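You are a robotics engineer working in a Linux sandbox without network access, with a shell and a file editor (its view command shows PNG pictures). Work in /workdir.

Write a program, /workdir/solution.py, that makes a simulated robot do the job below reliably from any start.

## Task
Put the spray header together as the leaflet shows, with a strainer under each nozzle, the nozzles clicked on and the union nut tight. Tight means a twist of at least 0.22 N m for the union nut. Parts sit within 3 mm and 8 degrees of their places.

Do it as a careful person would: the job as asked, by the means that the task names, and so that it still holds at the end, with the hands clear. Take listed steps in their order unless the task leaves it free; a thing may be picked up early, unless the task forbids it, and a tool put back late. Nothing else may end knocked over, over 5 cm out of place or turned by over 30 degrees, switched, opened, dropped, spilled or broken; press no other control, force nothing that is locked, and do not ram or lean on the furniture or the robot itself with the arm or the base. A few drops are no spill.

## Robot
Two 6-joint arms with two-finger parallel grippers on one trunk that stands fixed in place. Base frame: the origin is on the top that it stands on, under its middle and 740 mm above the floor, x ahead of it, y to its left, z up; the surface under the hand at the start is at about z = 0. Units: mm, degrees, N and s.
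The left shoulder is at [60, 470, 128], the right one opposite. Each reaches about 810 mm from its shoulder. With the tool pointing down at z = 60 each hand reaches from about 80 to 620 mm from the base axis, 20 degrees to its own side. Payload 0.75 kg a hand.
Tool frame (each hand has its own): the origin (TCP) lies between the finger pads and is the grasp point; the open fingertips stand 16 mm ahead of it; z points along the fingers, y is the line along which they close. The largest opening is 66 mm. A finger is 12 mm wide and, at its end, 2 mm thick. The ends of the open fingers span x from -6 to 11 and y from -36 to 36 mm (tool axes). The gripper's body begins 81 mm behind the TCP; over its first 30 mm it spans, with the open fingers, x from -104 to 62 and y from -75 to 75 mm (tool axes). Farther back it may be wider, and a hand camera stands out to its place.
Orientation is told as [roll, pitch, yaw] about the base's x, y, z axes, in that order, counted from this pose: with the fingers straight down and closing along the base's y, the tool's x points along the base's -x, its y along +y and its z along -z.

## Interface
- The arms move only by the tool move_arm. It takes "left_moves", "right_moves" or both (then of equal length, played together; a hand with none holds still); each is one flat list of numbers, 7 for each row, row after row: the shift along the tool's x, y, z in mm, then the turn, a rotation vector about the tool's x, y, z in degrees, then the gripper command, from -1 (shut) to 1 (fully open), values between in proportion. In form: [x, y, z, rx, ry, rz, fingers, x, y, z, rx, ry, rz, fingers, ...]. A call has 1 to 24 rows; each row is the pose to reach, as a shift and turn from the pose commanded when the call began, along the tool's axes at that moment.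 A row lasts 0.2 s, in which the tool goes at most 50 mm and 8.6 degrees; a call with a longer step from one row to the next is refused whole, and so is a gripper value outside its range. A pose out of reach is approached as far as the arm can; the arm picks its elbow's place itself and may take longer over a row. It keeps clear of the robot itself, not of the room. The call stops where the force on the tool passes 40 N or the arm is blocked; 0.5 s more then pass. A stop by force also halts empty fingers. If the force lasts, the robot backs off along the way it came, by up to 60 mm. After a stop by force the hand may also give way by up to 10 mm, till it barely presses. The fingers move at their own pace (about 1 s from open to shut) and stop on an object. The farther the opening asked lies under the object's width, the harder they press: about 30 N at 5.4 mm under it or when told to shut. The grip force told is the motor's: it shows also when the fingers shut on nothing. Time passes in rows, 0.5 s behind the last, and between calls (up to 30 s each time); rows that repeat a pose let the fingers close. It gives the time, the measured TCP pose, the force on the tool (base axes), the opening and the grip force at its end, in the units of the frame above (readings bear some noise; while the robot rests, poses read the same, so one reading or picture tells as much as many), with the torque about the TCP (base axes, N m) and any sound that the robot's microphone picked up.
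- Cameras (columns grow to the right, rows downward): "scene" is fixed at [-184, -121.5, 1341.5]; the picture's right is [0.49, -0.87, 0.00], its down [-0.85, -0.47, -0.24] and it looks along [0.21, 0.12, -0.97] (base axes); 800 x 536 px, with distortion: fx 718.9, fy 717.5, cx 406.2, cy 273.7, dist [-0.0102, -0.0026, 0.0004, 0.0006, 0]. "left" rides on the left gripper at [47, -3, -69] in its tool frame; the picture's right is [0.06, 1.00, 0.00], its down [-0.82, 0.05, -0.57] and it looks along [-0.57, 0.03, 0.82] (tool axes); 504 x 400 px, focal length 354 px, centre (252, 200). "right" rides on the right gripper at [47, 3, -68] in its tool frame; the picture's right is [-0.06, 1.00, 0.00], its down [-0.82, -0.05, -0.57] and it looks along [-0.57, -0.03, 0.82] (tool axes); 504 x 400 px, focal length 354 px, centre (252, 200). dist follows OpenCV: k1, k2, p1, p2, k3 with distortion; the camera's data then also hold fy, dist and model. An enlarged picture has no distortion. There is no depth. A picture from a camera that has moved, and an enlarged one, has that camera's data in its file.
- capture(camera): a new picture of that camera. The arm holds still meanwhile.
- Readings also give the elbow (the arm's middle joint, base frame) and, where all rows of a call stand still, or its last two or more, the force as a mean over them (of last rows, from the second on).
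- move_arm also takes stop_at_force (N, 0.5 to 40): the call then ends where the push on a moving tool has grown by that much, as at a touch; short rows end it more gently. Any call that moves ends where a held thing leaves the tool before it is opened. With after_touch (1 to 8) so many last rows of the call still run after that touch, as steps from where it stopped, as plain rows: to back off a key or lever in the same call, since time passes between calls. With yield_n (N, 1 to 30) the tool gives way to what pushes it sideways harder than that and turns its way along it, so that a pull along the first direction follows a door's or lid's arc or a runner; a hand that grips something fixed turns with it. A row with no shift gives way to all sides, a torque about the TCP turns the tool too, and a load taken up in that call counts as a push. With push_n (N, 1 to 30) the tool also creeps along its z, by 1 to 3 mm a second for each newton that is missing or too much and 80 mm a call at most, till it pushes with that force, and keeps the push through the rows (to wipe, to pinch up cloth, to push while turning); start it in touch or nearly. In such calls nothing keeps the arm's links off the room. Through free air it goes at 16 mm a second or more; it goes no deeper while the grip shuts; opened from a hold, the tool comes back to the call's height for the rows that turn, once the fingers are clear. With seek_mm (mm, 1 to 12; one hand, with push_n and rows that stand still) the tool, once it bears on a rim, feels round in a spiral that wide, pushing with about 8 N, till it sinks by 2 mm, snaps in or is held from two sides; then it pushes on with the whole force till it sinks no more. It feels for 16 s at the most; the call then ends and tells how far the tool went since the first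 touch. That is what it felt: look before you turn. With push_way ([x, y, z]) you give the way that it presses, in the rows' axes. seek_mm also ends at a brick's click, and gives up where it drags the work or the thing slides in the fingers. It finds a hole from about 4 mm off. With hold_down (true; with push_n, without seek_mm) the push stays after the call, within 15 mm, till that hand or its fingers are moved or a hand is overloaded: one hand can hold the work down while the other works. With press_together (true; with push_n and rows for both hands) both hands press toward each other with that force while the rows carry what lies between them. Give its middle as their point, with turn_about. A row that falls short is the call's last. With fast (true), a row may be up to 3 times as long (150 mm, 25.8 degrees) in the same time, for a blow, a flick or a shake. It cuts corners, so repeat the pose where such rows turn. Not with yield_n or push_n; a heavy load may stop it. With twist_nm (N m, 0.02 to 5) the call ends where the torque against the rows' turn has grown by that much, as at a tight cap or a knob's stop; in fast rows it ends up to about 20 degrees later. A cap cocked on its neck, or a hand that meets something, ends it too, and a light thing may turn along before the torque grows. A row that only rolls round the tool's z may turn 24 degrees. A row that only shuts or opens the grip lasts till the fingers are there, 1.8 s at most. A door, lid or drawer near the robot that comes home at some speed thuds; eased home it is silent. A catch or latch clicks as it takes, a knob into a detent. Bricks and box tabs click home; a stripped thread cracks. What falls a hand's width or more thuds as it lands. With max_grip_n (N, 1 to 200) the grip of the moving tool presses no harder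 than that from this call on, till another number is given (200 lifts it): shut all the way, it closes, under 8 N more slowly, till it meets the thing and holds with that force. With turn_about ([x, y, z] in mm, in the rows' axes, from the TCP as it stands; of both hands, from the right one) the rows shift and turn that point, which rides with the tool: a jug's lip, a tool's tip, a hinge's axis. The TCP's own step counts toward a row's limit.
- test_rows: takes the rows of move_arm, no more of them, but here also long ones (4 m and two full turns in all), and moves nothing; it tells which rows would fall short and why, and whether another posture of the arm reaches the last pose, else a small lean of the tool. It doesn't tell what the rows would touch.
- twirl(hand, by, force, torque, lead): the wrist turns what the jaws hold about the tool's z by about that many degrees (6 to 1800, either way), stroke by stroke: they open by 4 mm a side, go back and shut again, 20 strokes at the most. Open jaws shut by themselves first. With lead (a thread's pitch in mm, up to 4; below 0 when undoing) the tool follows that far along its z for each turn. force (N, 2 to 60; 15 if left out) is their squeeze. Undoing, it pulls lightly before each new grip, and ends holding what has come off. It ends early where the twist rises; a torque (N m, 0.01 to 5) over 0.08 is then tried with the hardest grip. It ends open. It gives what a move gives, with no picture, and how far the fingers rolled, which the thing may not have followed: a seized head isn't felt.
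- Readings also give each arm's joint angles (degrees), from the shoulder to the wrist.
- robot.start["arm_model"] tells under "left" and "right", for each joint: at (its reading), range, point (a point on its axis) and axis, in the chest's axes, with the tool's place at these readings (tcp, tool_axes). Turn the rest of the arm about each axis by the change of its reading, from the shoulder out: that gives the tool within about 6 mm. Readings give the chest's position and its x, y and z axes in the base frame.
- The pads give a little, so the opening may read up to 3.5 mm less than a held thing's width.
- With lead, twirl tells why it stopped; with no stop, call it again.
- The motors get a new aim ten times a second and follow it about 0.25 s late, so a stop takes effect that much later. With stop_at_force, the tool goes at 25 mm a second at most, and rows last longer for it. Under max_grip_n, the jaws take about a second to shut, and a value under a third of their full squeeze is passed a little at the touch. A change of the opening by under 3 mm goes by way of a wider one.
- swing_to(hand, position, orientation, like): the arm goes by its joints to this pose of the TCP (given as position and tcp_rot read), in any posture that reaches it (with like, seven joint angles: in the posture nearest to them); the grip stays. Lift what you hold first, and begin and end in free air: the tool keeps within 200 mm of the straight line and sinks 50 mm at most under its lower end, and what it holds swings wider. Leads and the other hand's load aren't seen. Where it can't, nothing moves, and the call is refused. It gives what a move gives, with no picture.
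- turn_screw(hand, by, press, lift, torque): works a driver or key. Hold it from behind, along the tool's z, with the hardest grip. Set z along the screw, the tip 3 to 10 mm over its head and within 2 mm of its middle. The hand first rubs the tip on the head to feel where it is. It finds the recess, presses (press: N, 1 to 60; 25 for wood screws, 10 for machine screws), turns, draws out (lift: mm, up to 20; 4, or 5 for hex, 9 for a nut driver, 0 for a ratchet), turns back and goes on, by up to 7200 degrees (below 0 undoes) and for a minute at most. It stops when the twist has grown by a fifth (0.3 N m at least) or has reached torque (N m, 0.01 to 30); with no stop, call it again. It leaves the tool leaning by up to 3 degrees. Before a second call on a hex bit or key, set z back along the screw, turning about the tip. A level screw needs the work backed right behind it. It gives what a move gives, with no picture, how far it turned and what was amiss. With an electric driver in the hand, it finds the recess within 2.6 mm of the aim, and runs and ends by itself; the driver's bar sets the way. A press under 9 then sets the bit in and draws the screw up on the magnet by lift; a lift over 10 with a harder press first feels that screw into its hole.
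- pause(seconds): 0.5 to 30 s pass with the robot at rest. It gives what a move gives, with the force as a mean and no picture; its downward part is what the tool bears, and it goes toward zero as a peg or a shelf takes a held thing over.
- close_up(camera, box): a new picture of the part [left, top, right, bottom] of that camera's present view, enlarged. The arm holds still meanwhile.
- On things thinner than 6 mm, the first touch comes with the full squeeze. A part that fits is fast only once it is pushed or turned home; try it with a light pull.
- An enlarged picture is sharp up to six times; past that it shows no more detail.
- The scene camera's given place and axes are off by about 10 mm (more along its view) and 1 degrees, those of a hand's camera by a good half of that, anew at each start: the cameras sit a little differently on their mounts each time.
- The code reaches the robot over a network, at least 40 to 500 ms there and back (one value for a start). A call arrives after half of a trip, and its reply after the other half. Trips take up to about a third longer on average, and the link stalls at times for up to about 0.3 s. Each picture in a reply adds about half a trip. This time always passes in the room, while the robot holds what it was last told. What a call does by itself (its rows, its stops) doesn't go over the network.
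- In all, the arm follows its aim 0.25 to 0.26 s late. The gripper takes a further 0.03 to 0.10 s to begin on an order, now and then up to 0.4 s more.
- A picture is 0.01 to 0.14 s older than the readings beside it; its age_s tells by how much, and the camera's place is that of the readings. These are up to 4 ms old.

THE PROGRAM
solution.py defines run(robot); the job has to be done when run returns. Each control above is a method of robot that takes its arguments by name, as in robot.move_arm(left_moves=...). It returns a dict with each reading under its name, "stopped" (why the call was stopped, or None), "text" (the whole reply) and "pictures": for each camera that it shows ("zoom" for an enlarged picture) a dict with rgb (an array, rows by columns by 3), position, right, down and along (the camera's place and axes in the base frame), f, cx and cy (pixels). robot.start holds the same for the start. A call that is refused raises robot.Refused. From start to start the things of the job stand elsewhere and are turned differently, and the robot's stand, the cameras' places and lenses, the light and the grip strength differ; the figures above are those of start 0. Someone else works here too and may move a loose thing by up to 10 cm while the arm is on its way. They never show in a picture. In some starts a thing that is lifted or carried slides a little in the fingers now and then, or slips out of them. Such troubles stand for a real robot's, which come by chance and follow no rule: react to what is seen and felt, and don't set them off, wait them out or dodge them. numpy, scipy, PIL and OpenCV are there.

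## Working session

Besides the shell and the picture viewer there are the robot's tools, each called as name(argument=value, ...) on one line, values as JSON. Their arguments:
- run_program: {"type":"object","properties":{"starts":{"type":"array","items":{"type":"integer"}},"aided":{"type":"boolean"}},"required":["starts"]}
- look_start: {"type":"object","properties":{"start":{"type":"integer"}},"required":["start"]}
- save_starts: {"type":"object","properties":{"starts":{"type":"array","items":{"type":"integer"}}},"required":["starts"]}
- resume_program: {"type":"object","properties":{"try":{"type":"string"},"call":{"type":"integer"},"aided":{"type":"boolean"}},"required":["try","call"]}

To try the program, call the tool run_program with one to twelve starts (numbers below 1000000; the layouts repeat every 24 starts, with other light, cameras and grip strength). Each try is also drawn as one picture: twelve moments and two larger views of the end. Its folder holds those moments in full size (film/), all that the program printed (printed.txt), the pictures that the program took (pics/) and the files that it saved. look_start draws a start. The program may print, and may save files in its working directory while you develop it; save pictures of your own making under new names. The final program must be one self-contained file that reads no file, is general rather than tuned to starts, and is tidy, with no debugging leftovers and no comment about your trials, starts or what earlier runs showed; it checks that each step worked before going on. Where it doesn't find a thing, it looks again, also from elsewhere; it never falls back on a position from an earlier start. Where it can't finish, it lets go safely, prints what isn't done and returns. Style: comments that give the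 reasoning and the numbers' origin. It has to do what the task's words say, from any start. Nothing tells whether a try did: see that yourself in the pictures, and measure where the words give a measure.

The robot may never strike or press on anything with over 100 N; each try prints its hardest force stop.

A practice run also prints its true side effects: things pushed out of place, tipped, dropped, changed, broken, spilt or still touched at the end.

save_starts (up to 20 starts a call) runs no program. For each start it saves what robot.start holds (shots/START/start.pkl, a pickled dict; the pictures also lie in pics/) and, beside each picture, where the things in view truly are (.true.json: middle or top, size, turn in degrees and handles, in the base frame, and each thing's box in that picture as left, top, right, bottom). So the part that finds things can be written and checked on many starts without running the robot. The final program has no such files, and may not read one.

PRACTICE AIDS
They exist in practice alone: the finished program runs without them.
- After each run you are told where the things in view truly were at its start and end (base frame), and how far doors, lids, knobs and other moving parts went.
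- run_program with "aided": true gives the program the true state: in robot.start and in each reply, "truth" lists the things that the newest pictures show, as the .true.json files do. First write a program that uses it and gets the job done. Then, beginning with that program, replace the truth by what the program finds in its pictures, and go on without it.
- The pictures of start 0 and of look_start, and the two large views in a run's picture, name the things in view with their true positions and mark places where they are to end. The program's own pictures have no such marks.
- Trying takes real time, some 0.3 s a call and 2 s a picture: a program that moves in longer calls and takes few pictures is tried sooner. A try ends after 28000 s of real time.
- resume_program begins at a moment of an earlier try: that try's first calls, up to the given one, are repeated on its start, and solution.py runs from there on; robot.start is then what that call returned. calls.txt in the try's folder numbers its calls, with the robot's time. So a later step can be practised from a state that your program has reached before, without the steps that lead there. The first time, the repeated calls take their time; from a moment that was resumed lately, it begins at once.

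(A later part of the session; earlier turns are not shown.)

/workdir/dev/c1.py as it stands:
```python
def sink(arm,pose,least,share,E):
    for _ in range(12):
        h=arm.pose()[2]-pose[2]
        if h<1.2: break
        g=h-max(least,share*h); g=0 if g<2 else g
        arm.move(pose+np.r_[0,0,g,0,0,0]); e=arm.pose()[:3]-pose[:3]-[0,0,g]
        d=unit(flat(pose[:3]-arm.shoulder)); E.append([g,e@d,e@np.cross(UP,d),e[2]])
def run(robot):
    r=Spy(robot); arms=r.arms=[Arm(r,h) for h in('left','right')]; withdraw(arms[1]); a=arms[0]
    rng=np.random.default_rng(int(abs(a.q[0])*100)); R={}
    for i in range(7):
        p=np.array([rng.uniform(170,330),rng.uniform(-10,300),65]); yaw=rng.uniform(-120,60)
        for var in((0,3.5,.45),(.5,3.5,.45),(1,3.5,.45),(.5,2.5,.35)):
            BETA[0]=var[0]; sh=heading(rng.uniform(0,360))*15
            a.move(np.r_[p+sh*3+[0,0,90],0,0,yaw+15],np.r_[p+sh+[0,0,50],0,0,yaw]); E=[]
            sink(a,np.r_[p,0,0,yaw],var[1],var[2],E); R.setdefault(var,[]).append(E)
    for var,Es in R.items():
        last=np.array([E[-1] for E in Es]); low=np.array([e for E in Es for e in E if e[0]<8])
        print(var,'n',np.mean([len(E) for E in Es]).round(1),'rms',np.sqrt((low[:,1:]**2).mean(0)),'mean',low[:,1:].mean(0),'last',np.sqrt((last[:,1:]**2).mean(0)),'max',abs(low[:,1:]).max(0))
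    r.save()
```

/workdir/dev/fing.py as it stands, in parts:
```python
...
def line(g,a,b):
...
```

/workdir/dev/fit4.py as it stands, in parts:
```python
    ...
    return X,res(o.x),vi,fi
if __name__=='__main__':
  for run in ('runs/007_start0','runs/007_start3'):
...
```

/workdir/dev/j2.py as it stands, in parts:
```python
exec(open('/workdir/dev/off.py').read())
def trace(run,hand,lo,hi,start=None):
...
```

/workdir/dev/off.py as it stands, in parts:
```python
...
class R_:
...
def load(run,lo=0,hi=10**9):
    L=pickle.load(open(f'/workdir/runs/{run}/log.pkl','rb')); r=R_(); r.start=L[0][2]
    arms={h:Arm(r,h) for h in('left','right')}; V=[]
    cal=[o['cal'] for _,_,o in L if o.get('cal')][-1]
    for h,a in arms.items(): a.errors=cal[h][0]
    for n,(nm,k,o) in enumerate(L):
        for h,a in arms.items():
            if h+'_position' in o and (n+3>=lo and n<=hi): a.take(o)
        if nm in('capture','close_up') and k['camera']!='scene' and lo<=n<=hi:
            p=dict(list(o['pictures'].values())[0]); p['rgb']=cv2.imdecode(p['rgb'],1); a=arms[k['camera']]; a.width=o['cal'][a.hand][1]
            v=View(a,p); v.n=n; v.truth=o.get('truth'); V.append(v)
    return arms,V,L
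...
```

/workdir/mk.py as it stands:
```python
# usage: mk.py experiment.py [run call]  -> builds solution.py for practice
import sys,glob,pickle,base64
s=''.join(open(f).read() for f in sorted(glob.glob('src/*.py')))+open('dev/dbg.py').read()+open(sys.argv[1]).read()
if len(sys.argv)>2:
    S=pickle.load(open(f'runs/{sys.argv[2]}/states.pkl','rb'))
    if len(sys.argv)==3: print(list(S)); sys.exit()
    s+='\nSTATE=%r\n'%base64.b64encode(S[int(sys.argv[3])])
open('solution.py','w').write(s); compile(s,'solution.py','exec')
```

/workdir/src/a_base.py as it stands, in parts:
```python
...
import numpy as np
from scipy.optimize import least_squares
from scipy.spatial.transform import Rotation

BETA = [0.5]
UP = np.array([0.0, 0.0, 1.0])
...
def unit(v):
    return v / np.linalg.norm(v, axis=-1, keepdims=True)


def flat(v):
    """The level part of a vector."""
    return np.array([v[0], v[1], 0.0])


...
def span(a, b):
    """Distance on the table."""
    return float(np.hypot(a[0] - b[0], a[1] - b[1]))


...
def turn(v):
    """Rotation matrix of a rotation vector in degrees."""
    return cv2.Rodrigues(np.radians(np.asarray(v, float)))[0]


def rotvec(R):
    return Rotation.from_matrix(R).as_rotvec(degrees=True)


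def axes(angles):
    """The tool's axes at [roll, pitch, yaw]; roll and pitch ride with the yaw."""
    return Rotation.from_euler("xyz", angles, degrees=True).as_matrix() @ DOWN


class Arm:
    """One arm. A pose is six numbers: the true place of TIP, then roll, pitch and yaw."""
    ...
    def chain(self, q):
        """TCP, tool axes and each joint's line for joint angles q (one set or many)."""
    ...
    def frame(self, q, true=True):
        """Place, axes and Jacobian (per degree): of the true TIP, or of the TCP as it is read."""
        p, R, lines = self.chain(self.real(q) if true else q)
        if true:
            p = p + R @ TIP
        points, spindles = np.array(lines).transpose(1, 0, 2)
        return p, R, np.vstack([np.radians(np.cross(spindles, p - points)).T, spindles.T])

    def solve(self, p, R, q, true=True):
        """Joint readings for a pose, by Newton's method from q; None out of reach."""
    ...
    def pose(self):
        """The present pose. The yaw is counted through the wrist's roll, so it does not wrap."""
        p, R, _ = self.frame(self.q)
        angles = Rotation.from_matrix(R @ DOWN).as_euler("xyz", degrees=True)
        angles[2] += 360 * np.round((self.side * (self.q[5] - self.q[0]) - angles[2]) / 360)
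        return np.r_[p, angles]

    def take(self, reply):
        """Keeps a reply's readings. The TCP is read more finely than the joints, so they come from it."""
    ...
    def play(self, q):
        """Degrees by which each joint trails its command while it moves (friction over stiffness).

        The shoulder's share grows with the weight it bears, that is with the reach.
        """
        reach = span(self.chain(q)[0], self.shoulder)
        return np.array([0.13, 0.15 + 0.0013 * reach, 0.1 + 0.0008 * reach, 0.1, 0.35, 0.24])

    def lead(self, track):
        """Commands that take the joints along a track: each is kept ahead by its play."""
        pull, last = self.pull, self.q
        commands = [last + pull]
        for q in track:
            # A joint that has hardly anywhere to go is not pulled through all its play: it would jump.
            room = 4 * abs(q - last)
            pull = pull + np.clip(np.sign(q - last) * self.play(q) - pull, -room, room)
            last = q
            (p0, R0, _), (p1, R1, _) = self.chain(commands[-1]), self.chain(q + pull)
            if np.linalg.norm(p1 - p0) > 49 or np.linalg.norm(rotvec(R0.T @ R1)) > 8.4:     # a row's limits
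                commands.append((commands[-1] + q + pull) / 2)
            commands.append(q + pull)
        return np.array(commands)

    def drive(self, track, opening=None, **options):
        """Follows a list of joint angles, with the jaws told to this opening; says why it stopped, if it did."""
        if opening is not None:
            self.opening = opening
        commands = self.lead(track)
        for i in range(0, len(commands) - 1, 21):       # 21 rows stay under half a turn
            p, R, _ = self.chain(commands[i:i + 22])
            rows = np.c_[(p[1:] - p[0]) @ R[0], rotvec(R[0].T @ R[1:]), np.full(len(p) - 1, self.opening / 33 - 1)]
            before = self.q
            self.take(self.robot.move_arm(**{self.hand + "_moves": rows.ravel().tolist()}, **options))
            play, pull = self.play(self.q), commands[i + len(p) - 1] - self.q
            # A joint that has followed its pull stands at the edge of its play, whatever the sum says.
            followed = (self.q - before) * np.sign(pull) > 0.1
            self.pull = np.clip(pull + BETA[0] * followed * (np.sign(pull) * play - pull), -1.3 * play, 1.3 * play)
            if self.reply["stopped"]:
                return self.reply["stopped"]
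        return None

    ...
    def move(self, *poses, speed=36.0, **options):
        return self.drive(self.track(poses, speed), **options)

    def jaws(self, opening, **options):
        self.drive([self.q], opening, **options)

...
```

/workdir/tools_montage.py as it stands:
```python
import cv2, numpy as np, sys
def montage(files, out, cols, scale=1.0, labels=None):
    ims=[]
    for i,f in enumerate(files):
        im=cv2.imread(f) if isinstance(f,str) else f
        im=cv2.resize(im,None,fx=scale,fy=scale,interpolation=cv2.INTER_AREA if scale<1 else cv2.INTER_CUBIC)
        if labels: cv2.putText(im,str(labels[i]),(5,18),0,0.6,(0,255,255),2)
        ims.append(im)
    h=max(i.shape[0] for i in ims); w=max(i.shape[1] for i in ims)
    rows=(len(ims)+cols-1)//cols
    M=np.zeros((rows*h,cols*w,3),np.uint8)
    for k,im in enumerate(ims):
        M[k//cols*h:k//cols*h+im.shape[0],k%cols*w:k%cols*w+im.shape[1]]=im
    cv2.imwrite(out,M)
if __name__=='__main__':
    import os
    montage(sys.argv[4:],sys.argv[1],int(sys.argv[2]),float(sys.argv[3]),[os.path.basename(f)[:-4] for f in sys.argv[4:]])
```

```bash
cd /workdir; cat > dev/j3.py <<'EOF'
exec(open('/workdir/dev/off.py').read())
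def trace(run,hand='left'):
    L=pickle.load(open(f'runs/{run}/log.pkl','rb')); r=R_(); r.start=L[0][2]; a=Arm(r,hand)
    C=a.q.copy(); out=[]
    for nm,k,o in L[1:]:
        if hand+'_position' not in o: continue
        q0=a.q.copy(); a.take(o)
        if nm=='move_arm' and hand+'_moves' in k:
            p,R,_=a.chain(C); row=np.array(k[hand+'_moves'][-7:]); C1=a.solve(p+R@row[:3],R@turn(row[3:6]),C,true=False)
            J=a.frame(a.q,False)[2]; tau=np.degrees(J[:3].T@a.force)/1000+J[3:].T@np.array(o[hand+'_moment'])
            out.append(dict(n=o['n'],rows=len(k[hand+'_moves'])//7,dC=C1-C,dq=a.q-q0,e=C1-a.q,tau=tau,q=a.q.copy(),r=span(a.chain(a.q)[0],a.shoulder),F=a.force,M=np.array(o[hand+'_moment']),row=row,J=J))
            C=C1
    return out
if __name__=='__main__':
  for d in trace('018_start8')[2:62]: print(d['n'],d['rows'],int(d['r']),'dC',d['dC'][1:4],'dq',d['dq'][1:4],'e',d['e'][1:4],'tau',d['tau'][1:4])
EOF
python3 dev/j3.py
```

```text
4 1 480 dC [1.66 1.28 0.23] dq [1.37 1.19 0.43] e [-0.12  0.97  0.33] tau [-1.87 -1.14  0.14]
5 1 481 dC [-1.03  1.19 -0.2 ] dq [-0.01  1.26 -0.13] e [-1.14  0.91  0.26] tau [-0.81 -2.68  0.11]
6 8 496 dC [  0.95 -10.86  -0.03] dq [  2.04 -11.33  -0.12] e [-2.23  1.38  0.35] tau [-0.18 -3.65  0.07]
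7 3 480 dC [-3.07  8.98  0.24] dq [-3.37  9.3   0.15] e [-1.93  1.06  0.45] tau [-0.42 -3.53  0.02]
8 1 480 dC [ 2.08  1.17 -0.23] dq [ 0.05  1.78 -0.03] e [0.1  0.45 0.25] tau [-1.16 -0.7  -0.01]
9 1 481 dC [ 0.48 -0.09 -0.  ] dq [0.74 0.07 0.02] e [-0.15  0.3   0.23] tau [-0.12  1.17  0.1 ]
10 1 480 dC [ 0.22  1.1  -0.03] dq [ 0.1   0.99 -0.13] e [-0.03  0.4   0.33] tau [-1.56 -1.09 -0.  ]
11 8 471 dC [-3.9  -2.9   0.15] dq [-3.97 -3.26  0.07] e [0.03 0.76 0.41] tau [-1.22 -0.84 -0.01]
12 3 481 dC [ 2.66 -0.87  0.02] dq [2.46 0.   0.04] e [ 0.23 -0.11  0.39] tau [-0.02  1.34 -0.11]
13 1 478 dC [ 0.91  2.27 -0.13] dq [ 0.99  1.52 -0.1 ] e [0.15 0.64 0.36] tau [-1.39 -1.    0.09]
14 1 481 dC [0.38 0.61 0.27] dq [0.55 0.41 0.04] e [-0.02  0.84  0.59] tau [-1.47 -1.23  0.01]
15 1 480 dC [0.04 0.62 0.  ] dq [0.28 0.41 0.07] e [-0.25  1.05  0.52] tau [-1.23 -1.01 -0.06]
16 1 481 dC [-0.15  0.6  -0.2 ] dq [0.05 0.76 0.08] e [-0.45  0.89  0.24] tau [-1.05 -1.2   0.06]
17 9 482 dC [-3.2  -6.98 -0.09] dq [-1.84 -6.98 -0.29] e [-1.8   0.9   0.43] tau [-0.19 -3.23 -0.1 ]
18 3 480 dC [0.91 3.1  0.18] dq [-0.09  3.2   0.18] e [-0.81  0.8   0.43] tau [-1.01 -2.1   0.01]
19 1 481 dC [ 1.28  1.21 -0.13] dq [ 0.67  1.05 -0.2 ] e [-0.21  0.96  0.5 ] tau [-1.46 -1.19 -0.01]
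20 1 480 dC [0.36 0.89 0.14] dq [0.29 1.04 0.07] e [-0.13  0.82  0.57] tau [-1.21 -0.75 -0.06]
21 1 480 dC [0.3  0.52 0.07] dq [0.27 0.59 0.03] e [-0.09  0.75  0.61] tau [-1.33 -0.96 -0.1 ]
22 1 480 dC [0.22 0.32 0.04] dq [0.24 0.16 0.07] e [-0.11  0.92  0.58] tau [-1.35 -1.02 -0.05]
23 1 481 dC [ 0.11  0.25 -0.  ] dq [0.38 0.02 0.14] e [-0.39  1.15  0.44] tau [-1.23 -0.84 -0.08]
24 1 480 dC [ 0.01  0.64 -0.2 ] dq [-0.04  1.18 -0.04] e [-0.34  0.61  0.28] tau [-1.21 -1.65  0.02]
25 20 431 dC [-12.21   8.29  -0.03] dq [-12.4    8.69  -0.04] e [-0.15  0.21  0.3 ] tau [ 0.68  2.51 -0.24]
26 3 447 dC [ 3.78 -1.58  0.  ] dq [ 3.94 -1.77  0.09] e [-0.3   0.4   0.21] tau [ 0.59  2.78 -0.05]
27 3 444 dC [ 0.66  2.21 -0.06] dq [ 0.14  2.42 -0.2 ] e [0.22 0.2  0.35] tau [-1.58 -1.36 -0.11]
28 1 444 dC [0.74 0.77 0.21] dq [0.99 0.18 0.01] e [-0.04  0.79  0.55] tau [-1.3  -0.98  0.12]
29 1 445 dC [0.3  0.48 0.07] dq [ 0.34  0.42 -0.  ] e [-0.07  0.85  0.62] tau [-1.39 -1.07  0.  ]
30 1 444 dC [0.38 0.55 0.07] dq [ 0.24  0.72 -0.  ] e [0.07 0.68 0.69] tau [-1.27 -1.03  0.14]
31 9 448 dC [-3.45 -6.81  0.02] dq [-1.69 -6.9   0.35] e [-1.7   0.76  0.36] tau [ 0.11 -2.82  0.08]
32 3 444 dC [ 0.72  4.03 -0.19] dq [ 0.03  4.54 -0.08] e [-1.02  0.25  0.25] tau [-0.06 -2.53  0.11]
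33 1 443 dC [ 1.76  1.41 -0.15] dq [ 0.41  1.25 -0.16] e [0.34 0.41 0.26] tau [-1.78 -1.43  0.22]
34 1 444 dC [ 0.54  0.37 -0.01] dq [0.44 0.69 0.  ] e [0.44 0.09 0.26] tau [-1.25 -0.93  0.1 ]
35 1 445 dC [ 0.4  -0.51  0.  ] dq [ 0.85 -0.4  -0.05] e [-0.01 -0.02  0.31] tau [0.22 1.98 0.11]
36 1 443 dC [0.07 1.5  0.19] dq [-0.06  1.07  0.06] e [0.12 0.41 0.44] tau [-0.92 -1.04 -0.17]
37 8 431 dC [-5.48 -2.58 -0.14] dq [-5.32 -2.18  0.09] e [-0.04  0.02  0.22] tau [0.52 2.71 0.08]
38 3 443 dC [ 3.87 -1.1  -0.08] dq [ 3.76 -0.71 -0.05] e [ 0.08 -0.37  0.19] tau [0.39 2.56 0.15]
39 1 443 dC [ 0.73  2.08 -0.02] dq [ 0.5   1.3  -0.06] e [0.31 0.41 0.23] tau [-1.17 -0.92  0.18]
40 1 444 dC [0.59 0.45 0.  ] dq [0.5  0.57 0.  ] e [0.4  0.28 0.23] tau [-1.14 -1.09  0.13]
41 1 444 dC [0.33 0.25 0.  ] dq [ 0.31  0.38 -0.1 ] e [0.42 0.14 0.33] tau [-0.75 -0.71  0.22]
42 1 444 dC [0.32 0.32 0.2 ] dq [0.63 0.34 0.05] e [0.12 0.13 0.48] tau [-0.29  0.95  0.07]
43 9 441 dC [-3.56 -4.95 -0.09] dq [-3.65 -5.02  0.09] e [0.21 0.21 0.31] tau [-1.25 -0.76 -0.12]
44 3 446 dC [ 1.33  1.3  -0.1 ] dq [ 1.38  1.01 -0.15] e [0.16 0.5  0.36] tau [-1.37 -0.98  0.07]
45 1 445 dC [0.55 1.46 0.2 ] dq [0.76 1.12 0.  ] e [-0.06  0.84  0.56] tau [-1.1  -0.92 -0.22]
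46 1 445 dC [0.34 1.15 0.09] dq [0.19 1.33 0.29] e [0.09 0.66 0.36] tau [-1.24 -1.07 -0.09]
47 1 444 dC [ 0.35  0.54 -0.2 ] dq [ 0.31  0.65 -0.1 ] e [0.13 0.55 0.26] tau [-1.17 -1.01  0.03]
48 1 444 dC [ 0.26  0.32 -0.04] dq [ 0.25  0.44 -0.31] e [0.14 0.42 0.53] tau [-0.56  0.46  0.17]
49 1 444 dC [0.22 0.22 0.21] dq [ 0.37 -0.13  0.08] e [-0.    0.78  0.65] tau [-0.96 -0.22  0.08]
50 1 445 dC [0.17 0.45 0.13] dq [0.14 0.55 0.29] e [0.02 0.68 0.49] tau [-1.15 -0.89  0.03]
51 11 377 dC [-15.32  11.14  -0.31] dq [-15.46  11.93  -0.29] e [ 0.17 -0.11  0.47] tau [ 0.42  2.3  -0.08]
52 3 392 dC [ 4.08 -1.08  0.21] dq [ 3.97 -0.86 -0.03] e [ 0.28 -0.32  0.71] tau [0.32 2.28 0.08]
53 1 393 dC [0.92 2.11 0.13] dq [0.92 1.14 0.1 ] e [0.29 0.65 0.74] tau [-1.13 -0.99 -0.19]
54 1 393 dC [0.49 0.66 0.03] dq [ 0.52  0.78 -0.  ] e [0.25 0.53 0.77] tau [-1.09 -1.08 -0.13]
55 1 392 dC [0.31 0.39 0.03] dq [0.27 0.39 0.14] e [0.3  0.53 0.67] tau [-1.02 -0.78 -0.15]
56 1 392 dC [ 0.2   0.24 -0.2 ] dq [0.18 0.37 0.08] e [0.32 0.41 0.38] tau [-1.28 -1.24 -0.02]
57 1 391 dC [ 0.26  0.3  -0.14] dq [0.3  0.2  0.02] e [0.27 0.51 0.23] tau [-1.2  -1.2   0.11]
58 8 378 dC [-6.07 -2.72 -0.17] dq [-5.97 -1.93 -0.26] e [ 0.17 -0.29  0.32] tau [ 0.35  2.36 -0.02]
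59 3 394 dC [ 4.01 -0.99  0.26] dq [ 4.13 -1.24 -0.07] e [ 0.06 -0.04  0.65] tau [ 0.39  2.33 -0.04]
60 1 392 dC [0.82 2.22 0.13] dq [0.62 1.72 0.13] e [0.26 0.46 0.65] tau [-0.93 -0.95 -0.03]
61 1 392 dC [0.61 0.61 0.01] dq [ 0.56  0.64 -0.  ] e [0.31 0.43 0.66] tau [-0.99 -0.81 -0.12]
62 1 392 dC [0.36 0.32 0.  ] dq [0.22 0.44 0.11] e [0.44 0.31 0.56] tau [-1.27 -1.18  0.12]
63 1 392 dC [ 0.5   0.39 -0.24] dq [ 0.89  0.07 -0.02] e [0.05 0.63 0.34] tau [-0.46 -0.07  0.01]
```

```bash
cd /workdir; cat > dev/j4.py <<'EOF'
__name__='x'; exec(open('/workdir/dev/j3.py').read())
X=[];Y=[];P=[]
for run in('018_start0','018_start5','018_start8'):
    T=trace(run)
    for a,b in zip(T,T[1:]):
        if a['rows']==1 and b['rows']==1 and (a['dC'][1:3]>0.1).all() and (b['dC'][1:3]>0.1).all() and (a['dq'][1:3]>0.1).all():
            P.append((a,b))
print(len(P))
for a,b in P[:30]: print(b['n'],'dC',b['dC'][[1,2,4]],'dq-dC',(b['dq']-b['dC'])[[1,2,4]],'prev',(a['dq']-a['dC'])[[1,2,4]],'F',b['F'],b['M'],'tau',b['tau'][[1,2,4]])
D=np.array([(b['dq']-b['dC']) for a,b in P]); print(D.std(0),D.mean(0)); print(np.corrcoef(D.T))
X=np.array([np.r_[1,b['dC'][[1,2,4]],a['dC'][[1,2,4]],(a['dq']-a['dC'])[[1,2,4]],a['tau'][[1,2,4]]] for a,b in P])
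for j in(1,2,4):
    c=np.linalg.lstsq(X,D[:,j],rcond=None)[0]; print(j,c,(D[:,j]-X@c).std())
print(np.histogram(D[:,1],np.arange(-.5,.51,.05))[0]);print(np.histogram(D[:,2],np.arange(-.5,.51,.05))[0]);print(np.histogram(D[:,4],np.arange(-.5,.51,.05))[0])
EOF
python3 dev/j4.py
```

```text
241
5 dC [ 0.62  0.74 -1.36] dq-dC [ 0.1  -0.23  0.36] prev [-1.1  -0.05  0.07] F [ 1.2 -0.8  2.9] [ 0.17  0.12 -0.04] tau [-0.79 -1.06 -0.09]
6 dC [ 0.33  0.37 -0.7 ] dq-dC [ 0.07 -0.01 -0.06] prev [ 0.1  -0.23  0.36] F [ 1.7 -0.3  3.1] [ 0.12  0.13 -0.04] tau [-0.89 -1.18 -0.14]
7 dC [ 0.4   0.43 -0.83] dq-dC [ 0.09 -0.08  0.08] prev [ 0.07 -0.01 -0.06] F [0.3 0.4 3. ] [ 0.17  0.09 -0.04] tau [-0.8  -0.62  0.17]
11 dC [ 0.53  0.71 -1.28] dq-dC [ 0.09 -0.06  0.02] prev [-0.02 -0.21  0.18] F [0.7 0.5 3.1] [ 0.2   0.14 -0.02] tau [-0.78 -0.69  0.17]
12 dC [ 0.28  0.43 -0.75] dq-dC [-0.17  0.27 -0.36] prev [ 0.09 -0.06  0.02] F [-0.2 -0.4  2.7] [0.07 0.19 0.03] tau [-0.68 -0.54  0.18]
13 dC [ 0.47  0.33 -0.69] dq-dC [ 0.07 -0.05 -0.13] prev [-0.17  0.27 -0.36] F [-0.2  0.1  2. ] [-0.04 -0.05  0.04] tau [-0.7  -0.51 -0.02]
17 dC [ 0.44  0.83 -1.45] dq-dC [-0.03  0.03 -0.18] prev [ 0.16 -0.14  0.16] F [ 0.5 -0.3  3. ] [0.05 0.18 0.03] tau [-0.81 -0.82  0.06]
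18 dC [ 0.35  0.33 -0.51] dq-dC [ 0.05 -0.16  0.24] prev [-0.03  0.03 -0.18] F [ 0.3 -0.7  3.2] [ 0.12  0.16 -0.01] tau [-0.86 -0.86  0.07]
19 dC [ 0.36  0.59 -1.08] dq-dC [-0.09 -0.13  0.31] prev [ 0.05 -0.16  0.24] F [ 0.4 -0.9  3.5] [ 0.16  0.13 -0.02] tau [-0.97 -1.01  0.03]
23 dC [ 0.49  0.86 -1.32] dq-dC [ 0.08 -0.01  0.04] prev [ 0.13 -1.05  0.16] F [ 1.7 -0.5  3.1] [ 0.04  0.18 -0.02] tau [-0.89 -1.22 -0.16]
24 dC [ 0.34  0.56 -0.95] dq-dC [-0.25  0.08 -0.1 ] prev [ 0.08 -0.01  0.04] F [ 1.2 -0.1  3.2] [0.06 0.22 0.07] tau [-0.86 -0.99  0.  ]
26 dC [ 0.18  0.2  -0.27] dq-dC [ 0.12  0.02 -0.03] prev [ 0.06 -0.12  0.04] F [-0.8  0.3  1.8] [-0.01  0.04  0.04] tau [-0.52 -0.16  0.19]
27 dC [ 0.39  0.48 -0.87] dq-dC [ 0.04 -0.13  0.23] prev [ 0.12  0.02 -0.03] F [ 0.9 -1.2  3.2] [ 0.12  0.17 -0.01] tau [-0.89 -1.12 -0.07]
31 dC [ 0.71  0.84 -1.55] dq-dC [ 0.19 -0.28  0.38] prev [ 0.02  0.   -0.05] F [-0.1 -1.2  3. ] [ 0.12  0.13 -0.01] tau [-0.73 -0.85  0.04]
32 dC [ 0.43  0.47 -0.89] dq-dC [ 0.19 -0.07 -0.13] prev [ 0.19 -0.28  0.38] F [ 0.9 -1.4  3.3] [ 0.12  0.14 -0.02] tau [-0.86 -1.22 -0.13]
33 dC [ 0.36  0.37 -0.73] dq-dC [-0.1  0.   0.1] prev [ 0.19 -0.07 -0.13] F [0.5 0.  3.2] [ 0.12  0.14 -0.02] tau [-0.77 -0.78  0.11]
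37 dC [ 0.65  0.76 -1.46] dq-dC [-0.07  0.   -0.01] prev [-0.82  0.06 -0.13] F [ 0.8 -0.3  2.5] [0.11 0.14 0.04] tau [-0.59 -0.76  0.02]
38 dC [ 0.38  0.37 -0.74] dq-dC [ 0.08 -0.03  0.03] prev [-0.07  0.   -0.01] F [ 0.5 -0.7  3.7] [0.1  0.16 0.04] tau [-0.94 -1.07  0.02]
39 dC [ 0.35  0.4  -0.78] dq-dC [ 0.01  0.05 -0.  ] prev [ 0.08 -0.03  0.03] F [ 0.5 -0.6  4.4] [0.14 0.1  0.04] tau [-1.16 -1.24  0.01]
43 dC [ 0.59  1.   -1.52] dq-dC [ 0.33 -0.16  0.08] prev [-0.03 -0.64  0.34] F [ 0.  -0.1  3.2] [0.13 0.14 0.01] tau [-0.75 -0.67  0.18]
44 dC [ 0.13  0.67 -1.05] dq-dC [-0.04  0.11  0.  ] prev [ 0.33 -0.16  0.08] F [ 1.3 -0.5  2.5] [ 0.13  0.11 -0.03] tau [-0.62 -0.94 -0.1 ]
49 dC [ 0.69  0.69 -1.35] dq-dC [ 0.12  0.04 -0.18] prev [-0.17 -0.66  0.04] F [ 0.4 -0.3  3.7] [0.11 0.14 0.06] tau [-0.93 -0.98  0.07]
50 dC [ 0.45  0.49 -1.  ] dq-dC [ 0.02 -0.21  0.25] prev [ 0.12  0.04 -0.18] F [ 0.5 -1.   4. ] [0.09 0.21 0.02] tau [-1.   -1.19  0.01]
51 dC [ 0.22  0.34 -0.32] dq-dC [ 0.05  0.14 -0.02] prev [ 0.02 -0.21  0.25] F [ 0.5 -2.7  3. ] [ 0.18  0.08 -0.03] tau [-0.79 -1.34 -0.24]
52 dC [ 0.27  0.31 -0.55] dq-dC [-0.18  0.09 -0.26] prev [ 0.05  0.14 -0.02] F [ 1.  -0.5  3.7] [ 0.16  0.13 -0.04] tau [-0.94 -1.15 -0.02]
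57 dC [ 0.5   0.71 -1.21] dq-dC [ 0.06 -0.04 -0.02] prev [-0.18  0.29 -0.14] F [ 0.4 -1.3  3.3] [ 0.19  0.05 -0.04] tau [-1.21 -1.13 -0.07]
58 dC [ 0.52  0.68 -1.2 ] dq-dC [ 0.04 -0.04  0.  ] prev [ 0.06 -0.04 -0.02] F [ 0.5 -1.2  3.6] [ 0.19  0.08 -0.03] tau [-1.32 -1.19 -0.05]
62 dC [ 0.38  0.79 -1.21] dq-dC [-0.08  0.35 -0.32] prev [-1.34 -0.14  0.12] F [-0.3  0.1  3.8] [0.16 0.06 0.01] tau [-1.37 -0.8   0.22]
63 dC [ 0.34  0.34 -0.68] dq-dC [-0.11  0.04  0.06] prev [-0.08  0.35 -0.32] F [ 0.7 -1.1  3.6] [ 0.18  0.14 -0.04] tau [-1.29 -1.18 -0.03]
64 dC [ 0.32  0.26 -0.58] dq-dC [-0.11  0.21 -0.23] prev [-0.11  0.04  0.06] F [ 0.8 -0.6  3.4] [0.16 0.06 0.  ] tau [-1.26 -1.08 -0.03]
[0.15 0.13 0.16 0.14 0.2  0.31] [ 0.    0.01  0.   -0.01 -0.01  0.02]
[[ 1.   -0.05  0.   -0.49 -0.01  0.58]
 [-0.05  1.   -0.72 -0.01  0.6  -0.01]
 [ 0.   -0.72  1.   -0.03 -0.86  0.01]
 [-0.49 -0.01 -0.03  1.   -0.02 -0.54]
 [-0.01  0.6  -0.86 -0.02  1.    0.01]
 [ 0.58 -0.01  0.01 -0.54  0.01  1.  ]]
1 [-0.04  0.25 -0.19 -0.05 -0.    0.04  0.02  0.03  0.06  0.02 -0.02  0.01 -0.09] 0.12243356426915139
2 [ 0.05 -0.16  0.14  0.03 -0.24 -0.2  -0.17 -0.33 -0.33  0.02  0.06 -0.09  0.12] 0.14876860526531527
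4 [-0.11  0.11 -0.18 -0.16  0.28  0.11  0.16  0.37  0.22 -0.23 -0.16  0.16 -0.21] 0.18407405959339085
[ 0  0  0  0  2  6 11 25 29 52 34 29 19 10 12  5  4  3  0  0]
[ 0  1  3  5  7 12 13 15 27 29 34 26 30 15  4 10  7  1  1  0]
[ 1  2  7  2 12 20 12 21 28 29 30 18  9  3 15  9  8  8  2  0]
```

```bash
cd /workdir; rm -f tmp/m.png; cat >> dev/j4.py <<'EOF'
def scat(x,y,t,lim=3):
    im=np.full((400,400,3),255,np.uint8)
    for g in range(-lim,lim+1): c=int(200+g*200/lim); cv2.line(im,(c,0),(c,400),(220,220,220)); cv2.line(im,(0,c),(400,c),(220,220,220))
    for a,b in zip(x,y): cv2.circle(im,(int(200+a*200/lim),int(200-b*200/lim)),2,(200,0,0),-1)
    cv2.putText(im,t,(5,15),0,.5,(0,0,255)); return im
Cc=np.array([b['J'][:3]@b['dC'] for a,b in P]); A=np.array([b['J'][:3]@b['dq'] for a,b in P]); Ap=np.array([a['J'][:3]@(a['dq']-a['dC']) for a,b in P])
rad=np.array([unit(np.cross(b['J'][:3,0],UP)) for a,b in P])*np.sign(P[0][1]['J'][5,0]); tan=np.cross(UP,rad)
f=lambda v,d:(v*d).sum(1)
montage([scat(f(Cc,rad),f(A,rad),'radial act vs cmd'),scat(f(Cc,tan),f(A,tan),'tan'),scat(Cc[:,2]+4,A[:,2]+4,'z+4'),scat(f(Ap,rad),f(A-Cc,rad),'rad err vs prev err'),scat((A-Cc)[:,0],(A-Cc)[:,1],'err xy'),scat(f(A-Cc,rad),(A-Cc)[:,2],'err rad z')],'tmp/m.png',3)
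EOF
python3 dev/j4.py >/dev/null
```

```text
(no output)
```

View /workdir/tmp/m.png

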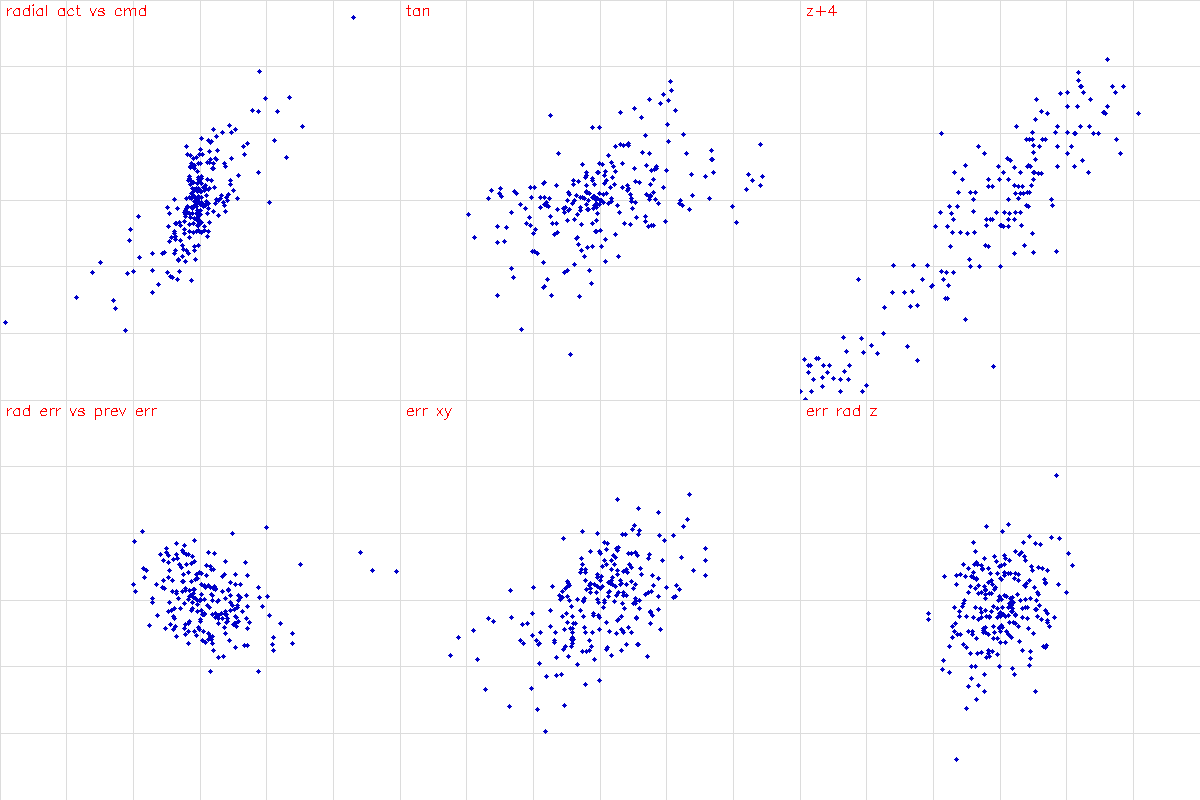

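```bash
cd /workdir; sed -i 's/from scipy.optimize import least_squares/from scipy.optimize import least_squares, lsq_linear/' src/a_base.py
python3 - <<'EOF'
s=open('src/a_base.py').read()
s=s.replace('''    def jaws(self''','''    def sink(self, pose, **options):
        """One short step down to a pose, in which shoulder, elbow and wrist do not turn back.

        A joint that turns back has to cross its play, which costs a millimetre or two. So a joint that
        is ahead waits, and the others make up for it; the height and the tilt matter least.
        """
        p, R, J = self.frame(self.q)
        way = np.sign(np.linalg.solve(J, -np.r_[UP, 0, 0, 0])) * [0, 1, 1, 0, 1, 0]
        weights = np.array([1, 1, W[0], W[1], W[1], 0.3])
        miss = np.r_[pose[:3] - p, rotvec(axes(pose[3:]) @ R.T)]
        step = lsq_linear(J * weights[:, None], miss * weights, (np.where(way > 0, 0, -99), np.where(way < 0, 0, 99))).x
        return self.drive([self.q + step], **options)

    def jaws(self''')
s=s.replace("BETA = [0.5]","BETA = [0.5]; W = [0.25, 0.5]; UNDER = [1.0]")
s=s.replace("pull = pull + np.clip(np.sign(q - last) * self.play(q) - pull, -room, room)","pull = pull + np.clip(UNDER[0] * (np.sign(q - last) * self.play(q) - pull), -room, room)")
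open('src/a_base.py','w').write(s)
s=open('dev/c1.py').read()
s=s.replace("arm.move(pose+np.r_[0,0,g,0,0,0]);","(arm.move if h>30 else arm.sink)(pose+np.r_[0,0,g,0,0,0]);")
s=s.replace("for var in((0,3.5,.45),(.5,3.5,.45),(1,3.5,.45),(.5,2.5,.35)):","for var in((.6,3.5,.4,1),(1,3.5,.4,1),(1,3.5,.4,.75),(.6,3.5,.4,.75)):").replace("BETA[0]=var[0];","BETA[0]=var[0]; UNDER[0]=var[3];")
s=s.replace("E.append([g,e@d,e@np.cross(UP,d),e[2]])","E.append([g,e@d,e@np.cross(UP,d),e[2],np.linalg.norm(arm.pose()[3:5])])")
open('dev/c1.py','w').write(s)
EOF
python3 mk.py dev/c1.py
```

```text
(no output)
```

run_program(starts=[0,8], aided=true)

```text
start 0: the program ran to its end; ended at 206 s after 188 calls; force stops 0; side effects: none; picture: runs/019_start0/film.png
truly, at the start (base frame, mm): spray header middle [203.0, 62.0, 20.0], turned -108.0 degrees; jet strainer middle [61.0, 302.0, 16.0], turned 111.0 degrees; jet strainer middle [103.0, 318.0, 16.0], turned 111.0 degrees; jet strainer middle [144.0, 333.0, 16.0], turned 111.0 degrees; jet strainer middle [185.0, 349.0, 16.0], turned 111.0 degrees; jet strainer middle [77.0, 261.0, 16.0], turned 111.0 degrees; jet strainer middle [118.0, 277.0, 16.0], turned 111.0 degrees; jet strainer middle [159.0, 292.0, 16.0], turned 111.0 degrees; jet strainer middle [200.0, 308.0, 16.0], turned 111.0 degrees; flow restrictor middle [337.0, 173.0, 14.0], turned 127.0 degrees; sealing washer middle [336.0, 129.0, 4.0], turned 87.0 degrees; hose tail middle [352.0, 63.0, 22.0], turned 94.0 degrees; red nozzle middle [148.0, -133.0, 17.0], turned 99.0 degrees; blue nozzle middle [88.0, -191.0, 17.0], turned 85.0 degrees; blue nozzle middle [33.0, -217.0, 17.0], turned 105.0 degrees; red nozzle middle [223.0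, -139.0, 17.0], turned 76.0 degrees
truly, at the end (base frame, mm): spray header middle [203.0, 62.0, 20.0], turned -108.0 degrees; jet strainer middle [61.0, 302.0, 16.0], turned 111.0 degrees; jet strainer middle [103.0, 318.0, 16.0], turned 111.0 degrees; jet strainer middle [144.0, 333.0, 16.0], turned 111.0 degrees; jet strainer middle [185.0, 349.0, 16.0], turned 111.0 degrees; jet strainer middle [77.0, 261.0, 16.0], turned 111.0 degrees; jet strainer middle [118.0, 277.0, 16.0], turned 111.0 degrees; jet strainer middle [159.0, 292.0, 16.0], turned 111.0 degrees; jet strainer middle [200.0, 308.0, 16.0], turned 111.0 degrees; flow restrictor middle [337.0, 173.0, 14.0], turned 127.0 degrees; sealing washer middle [336.0, 129.0, 4.0], turned 87.0 degrees; hose tail middle [352.0, 63.0, 22.0], turned 94.0 degrees; red nozzle middle [148.0, -133.0, 17.0], turned 99.0 degrees; blue nozzle middle [88.0, -191.0, 17.0], turned 85.0 degrees; blue nozzle middle [33.0, -217.0, 17.0], turned 105.0 degrees; red nozzle middle [223.0, -139.0, 17.0], turned 76.0 degrees
(0.6, 3.5, 0.4, 1) n 5.4 rms [0.55 0.53 0.83 0.16] mean [-0.09  0.02 -0.39  0.12] last [0.6  0.46 0.98 0.14] max [1.04 0.88 1.81 0.36]
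(1, 3.5, 0.4, 1) n 5.7 rms [0.74 0.49 0.82 0.26] mean [ 0.25 -0.1  -0.27  0.21] last [0.48 0.55 1.07 0.31] max [2.19 1.24 1.97 0.64]
(1, 3.5, 0.4, 0.75) n 5.7 rms [0.94 0.37 1.02 0.25] mean [ 0.15  0.02 -0.36  0.2 ] last [0.38 0.25 1.07 0.24] max [2.17 0.93 2.44 0.54]
(0.6, 3.5, 0.4, 0.75) n 5.9 rms [0.96 0.5  1.22 0.33] mean [ 0.33  0.15 -0.03  0.29] last [0.75 0.55 1.12 0.32] max [2.02 0.97 2.29 0.58]

start 8: the program ran to its end; ended at 231 s after 196 calls; force stops 0; side effects: none; picture: runs/019_start8/film.png
truly, at the start (base frame, mm): spray header middle [203.0, 102.0, 20.0], turned -109.0 degrees; jet strainer middle [234.0, 359.0, 16.0], turned 103.0 degrees; jet strainer middle [277.0, 368.0, 16.0], turned 103.0 degrees; jet strainer middle [320.0, 378.0, 16.0], turned 103.0 degrees; jet strainer middle [363.0, 387.0, 16.0], turned 103.0 degrees; jet strainer middle [244.0, 316.0, 16.0], turned 103.0 degrees; jet strainer middle [287.0, 325.0, 16.0], turned 103.0 degrees; jet strainer middle [330.0, 335.0, 16.0], turned 103.0 degrees; jet strainer middle [373.0, 345.0, 16.0], turned 103.0 degrees; flow restrictor middle [329.0, 179.0, 14.0], turned 98.0 degrees; sealing washer middle [346.0, 111.0, 4.0], turned 89.0 degrees; hose tail middle [343.0, 59.0, 22.0], turned 78.0 degrees; blue nozzle middle [322.0, -158.0, 17.0], turned 107.0 degrees; blue nozzle middle [121.0, -265.0, 17.0], turned 108.0 degrees; red nozzle middle [132.0, -187.0, 17.0], turned 63.0 degrees; blue nozzle middle [205.0, -214.0, 17.0], turned 63.0 degrees
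truly, at the end (base frame, mm): spray header middle [203.0, 102.0, 20.0], turned -109.0 degrees; jet strainer middle [234.0, 359.0, 16.0], turned 103.0 degrees; jet strainer middle [277.0, 368.0, 16.0], turned 103.0 degrees; jet strainer middle [320.0, 378.0, 16.0], turned 103.0 degrees; jet strainer middle [363.0, 387.0, 16.0], turned 103.0 degrees; jet strainer middle [244.0, 316.0, 16.0], turned 103.0 degrees; jet strainer middle [330.0, 335.0, 16.0], turned 103.0 degrees; jet strainer middle [373.0, 345.0, 16.0], turned 103.0 degrees; flow restrictor middle [329.0, 179.0, 14.0], turned 98.0 degrees; hose tail middle [343.0, 59.0, 22.0], turned 78.0 degrees; blue nozzle middle [322.0, -158.0, 17.0], turned 107.0 degrees; blue nozzle middle [121.0, -265.0, 17.0], turned 108.0 degrees; red nozzle middle [132.0, -187.0, 17.0], turned 63.0 degrees; blue nozzle middle [205.0, -214.0, 17.0], turned 63.0 degrees; blue nozzle middle [310.0, -216.0, 17.0], turned 101.0 degrees; red nozzle middle [271.0, -122.0, 17.0], turned 107.0 degrees
(0.6, 3.5, 0.4, 1) n 5.9 rms [0.74 0.39 0.61 0.22] mean [ 0.24  0.09 -0.1   0.2 ] last [0.41 0.47 0.79 0.24] max [2.07 0.9  1.3  0.45]
(1, 3.5, 0.4, 1) n 6.1 rms [1.02 0.29 0.85 0.25] mean [ 0.35 -0.16 -0.05  0.2 ] last [0.98 0.26 1.19 0.19] max [2.79 0.68 2.29 0.63]
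(1, 3.5, 0.4, 0.75) n 6.0 rms [0.56 0.54 0.58 0.19] mean [ 0.07 -0.13  0.02  0.17] last [0.5  0.58 0.48 0.14] max [1.12 1.25 1.79 0.36]
(0.6, 3.5, 0.4, 0.75) n 5.9 rms [0.47 0.6  0.63 0.22] mean [0.07 0.06 0.13 0.2 ] last [0.66 0.38 0.74 0.22] max [1.26 1.6  1.18 0.45]
```

```bash
cd /workdir; cat > dev/j5.py <<'EOF'
__name__='x'; exec(open('/workdir/dev/j3.py').read())
for run in('019_start0','019_start8'):
    T=trace(run); G=[]
    for d in T:
        if d['rows']>5: G.append([])
        if G: G[-1].append(d)
    L=pickle.load(open(f'runs/{run}/log.pkl','rb')); r=R_(); r.start=L[0][2]; a=Arm(r,'left')
    k=0
    for g in G:
        P=np.array([a.frame(d['q'])[0] for d in g]); rad=unit(flat(P[-1]-a.shoulder)); e=(P-P[-3:].mean(0))@rad
        if np.ptp(e[-3:])>1.5 and k<3:
            k+=1
            for d,x,p in zip(g,e,P): print(d['n'],d['rows'],int(d['r']),'z %.1f rad %.1f'%(p[2],x),'dC',d['dC'][[1,2,4]],'dq',d['dq'][[1,2,4]],'F',d['F'])
            print()
EOF
python3 dev/j5.py
```

```text
44 8 280 z 113.6 rad -15.3 dC [-6.83 -3.58 10.49] dq [-6.72 -3.29 10.07] F [-0.4  1.4  1.4]
45 3 294 z 94.5 rad -0.1 dC [ 4.12 -0.56 -4.44] dq [ 3.9  -0.08 -4.3 ] F [-3.3  2.8  0.6]
46 1 294 z 82.7 rad -0.3 dC [ 1.11  1.84 -2.24] dq [ 0.92  1.5  -2.52] F [ 0.6 -0.5  3.8]
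47 1 294 z 74.7 rad -0.6 dC [ 0.87  0.85 -1.37] dq [ 0.9   0.73 -1.31] F [ 0.5 -0.1  2.5]
48 1 295 z 70.6 rad 0.6 dC [ 0.44  0.35 -1.01] dq [ 0.57  0.26 -0.89] F [ 0.7 -0.2  3.7]
49 1 295 z 66.7 rad 0.6 dC [ 0.24  0.49 -0.8 ] dq [ 0.46  0.34 -0.7 ] F [ 1.1 -0.5  3.2]
50 1 293 z 65.1 rad -1.2 dC [ 0.    0.37 -0.28] dq [-0.07  0.44 -0.24] F [ 2.  -1.   3.7]

120 8 422 z 114.2 rad 0.0 dC [-2.81 -5.99  8.86] dq [-2.79 -5.81  8.84] F [ 1.  -1.4  3.4]
121 3 421 z 93.3 rad -0.5 dC [ 0.91  2.76 -3.66] dq [ 0.95  2.76 -3.72] F [ 0.1 -0.4  3.2]
122 1 421 z 83.4 rad -0.3 dC [ 0.65  1.31 -2.1 ] dq [ 0.61  1.09 -1.76] F [ 1.  -0.5  3.1]
123 1 422 z 75.1 rad 0.7 dC [ 0.46  0.81 -1.35] dq [ 0.72  0.61 -1.33] F [ 0.9 -0.9  3. ]
124 1 420 z 70.3 rad -0.9 dC [ 0.09  0.68 -0.86] dq [ 0.04  0.93 -1.  ] F [ 1.2 -0.8  2.8]
125 1 422 z 66.1 rad 0.2 dC [ 0.45  0.36 -0.89] dq [ 0.49  0.12 -0.61] F [ 0.6 -2.1  3.8]

132 15 400 z 112.5 rad -12.9 dC [-6.61 -0.78  7.17] dq [-6.82 -0.1   6.81] F [-0.9  0.5  1.9]
133 3 413 z 91.6 rad -0.6 dC [ 3.05 -0.8  -3.19] dq [ 3.29 -0.5  -2.93] F [-3.3  6.7  0.2]
134 1 412 z 80.3 rad -0.7 dC [ 0.72  2.12 -1.99] dq [ 0.57  1.46 -2.23] F [ 0.  -0.3  3.9]
135 1 413 z 74.1 rad 0.3 dC [ 0.55  0.5  -1.16] dq [ 0.6   0.39 -0.99] F [ 1.3 -2.1  3.1]
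136 1 412 z 69.5 rad -0.9 dC [ 0.26  0.36 -0.52] dq [ 0.12  0.78 -0.9 ] F [ 1.2 -0.5  2.9]
137 1 414 z 64.5 rad 0.7 dC [ 0.49  0.28 -0.93] dq [ 0.72 -0.04 -0.56] F [-0.3 -0.2  3.9]

37 8 448 z 113.2 rad 4.6 dC [-3.4  -6.96  8.97] dq [-1.63 -7.23  9.25] F [  5.1 -10.3   0.7]
38 3 444 z 93.9 rad 0.7 dC [-0.1   3.84 -4.13] dq [-0.13  4.   -4.27] F [  5.1 -10.3   0.3]
39 1 444 z 83.8 rad 0.4 dC [ 2.09  1.32 -1.92] dq [ 0.53  1.19 -1.69] F [-0.2 -1.   3.2]
40 1 445 z 76.6 rad 1.0 dC [ 0.49  0.75 -1.24] dq [ 0.48  0.7  -1.27] F [ 1.1 -0.7  3.3]
41 1 443 z 71.2 rad -0.8 dC [ 0.29  0.48 -0.68] dq [ 0.02  1.06 -1.08] F [ 0.8 -1.1  2.6]
42 1 445 z 68.2 rad 1.7 dC [ 0.24 -0.   -0.9 ] dq [ 0.43 -0.06 -0.68] F [-1.5  2.3  2.4]
43 1 443 z 63.2 rad -0.9 dC [ 0.3   0.69 -0.07] dq [ 0.3   0.55 -0.21] F [ 0.9 -0.5  3.2]

44 8 431 z 116.5 rad -13.1 dC [-5.55 -2.81  7.22] dq [-5.49 -2.27  7.18] F [-5.   6.9 -1.8]
45 3 445 z 95.2 rad 0.5 dC [ 3.71 -1.43 -1.92] dq [ 3.79 -1.51 -1.95] F [-4.4  7.3 -1.2]
46 1 444 z 84.5 rad -0.6 dC [ 0.56  2.22 -2.08] dq [ 0.33  1.63 -2.02] F [ 0.6 -1.1  3.2]
47 1 444 z 76.2 rad -0.7 dC [ 0.62  0.61 -1.13] dq [ 0.86  0.33 -0.65] F [0.5 0.  4.3]
48 1 445 z 72.4 rad 0.9 dC [ 0.08  0.77 -1.3 ] dq [ 0.1   0.62 -1.34] F [ 0.8 -1.5  3.2]
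49 1 444 z 68.3 rad -0.7 dC [ 0.19  0.44 -0.43] dq [-0.02  0.86 -0.84] F [ 0.2 -1.6  3.5]
50 1 444 z 64.5 rad -0.2 dC [ 0.29 -0.   -0.58] dq [ 0.46  0.05 -0.32] F [-0.8  1.7  2.4]

86 13 325 z 115.3 rad 11.8 dC [-16.07   9.26   5.74] dq [-15.08   9.31   5.84] F [ 6.8 -5.4  0.4]
87 3 312 z 94.5 rad -1.2 dC [-1.02  5.3  -4.36] dq [-1.17  5.61 -4.93] F [ 5.9 -4.1  0.3]
88 1 313 z 83.2 rad -0.8 dC [ 2.18  1.31 -2.48] dq [ 0.77  1.5  -2.63] F [-0.1 -0.6  3.6]
89 1 314 z 75.7 rad 0.3 dC [ 0.83  0.55 -1.35] dq [ 0.85  0.61 -1.47] F [1.1 0.5 3.6]
90 1 314 z 71.5 rad 0.6 dC [ 0.49  0.36 -0.8 ] dq [ 0.76  0.   -0.27] F [-0.4 -0.9  2.3]
91 1 314 z 68.6 rad 0.5 dC [ 0.19  0.55 -0.65] dq [ 0.18  0.42 -0.73] F [ 0.6 -0.5  4. ]
92 1 312 z 64.6 rad -1.1 dC [ 0.24  0.45 -0.5 ] dq [ 0.18  0.66 -0.75] F [ 1.4 -0.7  4. ]
```

```bash
cd /workdir; python3 - <<'EOF'
s=open('src/a_base.py').read()
s=s.replace("return self.drive([self.q + step], **options)","return self.drive([self.q + step * share for share in SPLIT[0]], **options)").replace("BETA = [0.5];","BETA = [0.5]; SPLIT = [(1,)];")
open('src/a_base.py','w').write(s)
s=open('dev/c1.py').read()
s=s.replace("for var in((.6,3.5,.4,1),(1,3.5,.4,1),(1,3.5,.4,.75),(.6,3.5,.4,.75)):","for var in((.35,3,.35,(1,)),(.35,3,.35,(.33,.66,1)),(.35,3,.35,(1,1,1)),(.35,3,.35,(.8,1))):").replace("UNDER[0]=var[3];","SPLIT[0]=var[3];")
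s=s.replace("if e[0]<8])","if e[0]<11]); print('white',np.std(np.concatenate([np.diff([e[1] for e in E if e[0]<11]) for E in Es])).round(2),end=' ')")
open('dev/c1.py','w').write(s)
EOF
python3 mk.py dev/c1.py
```

```text
(no output)
```

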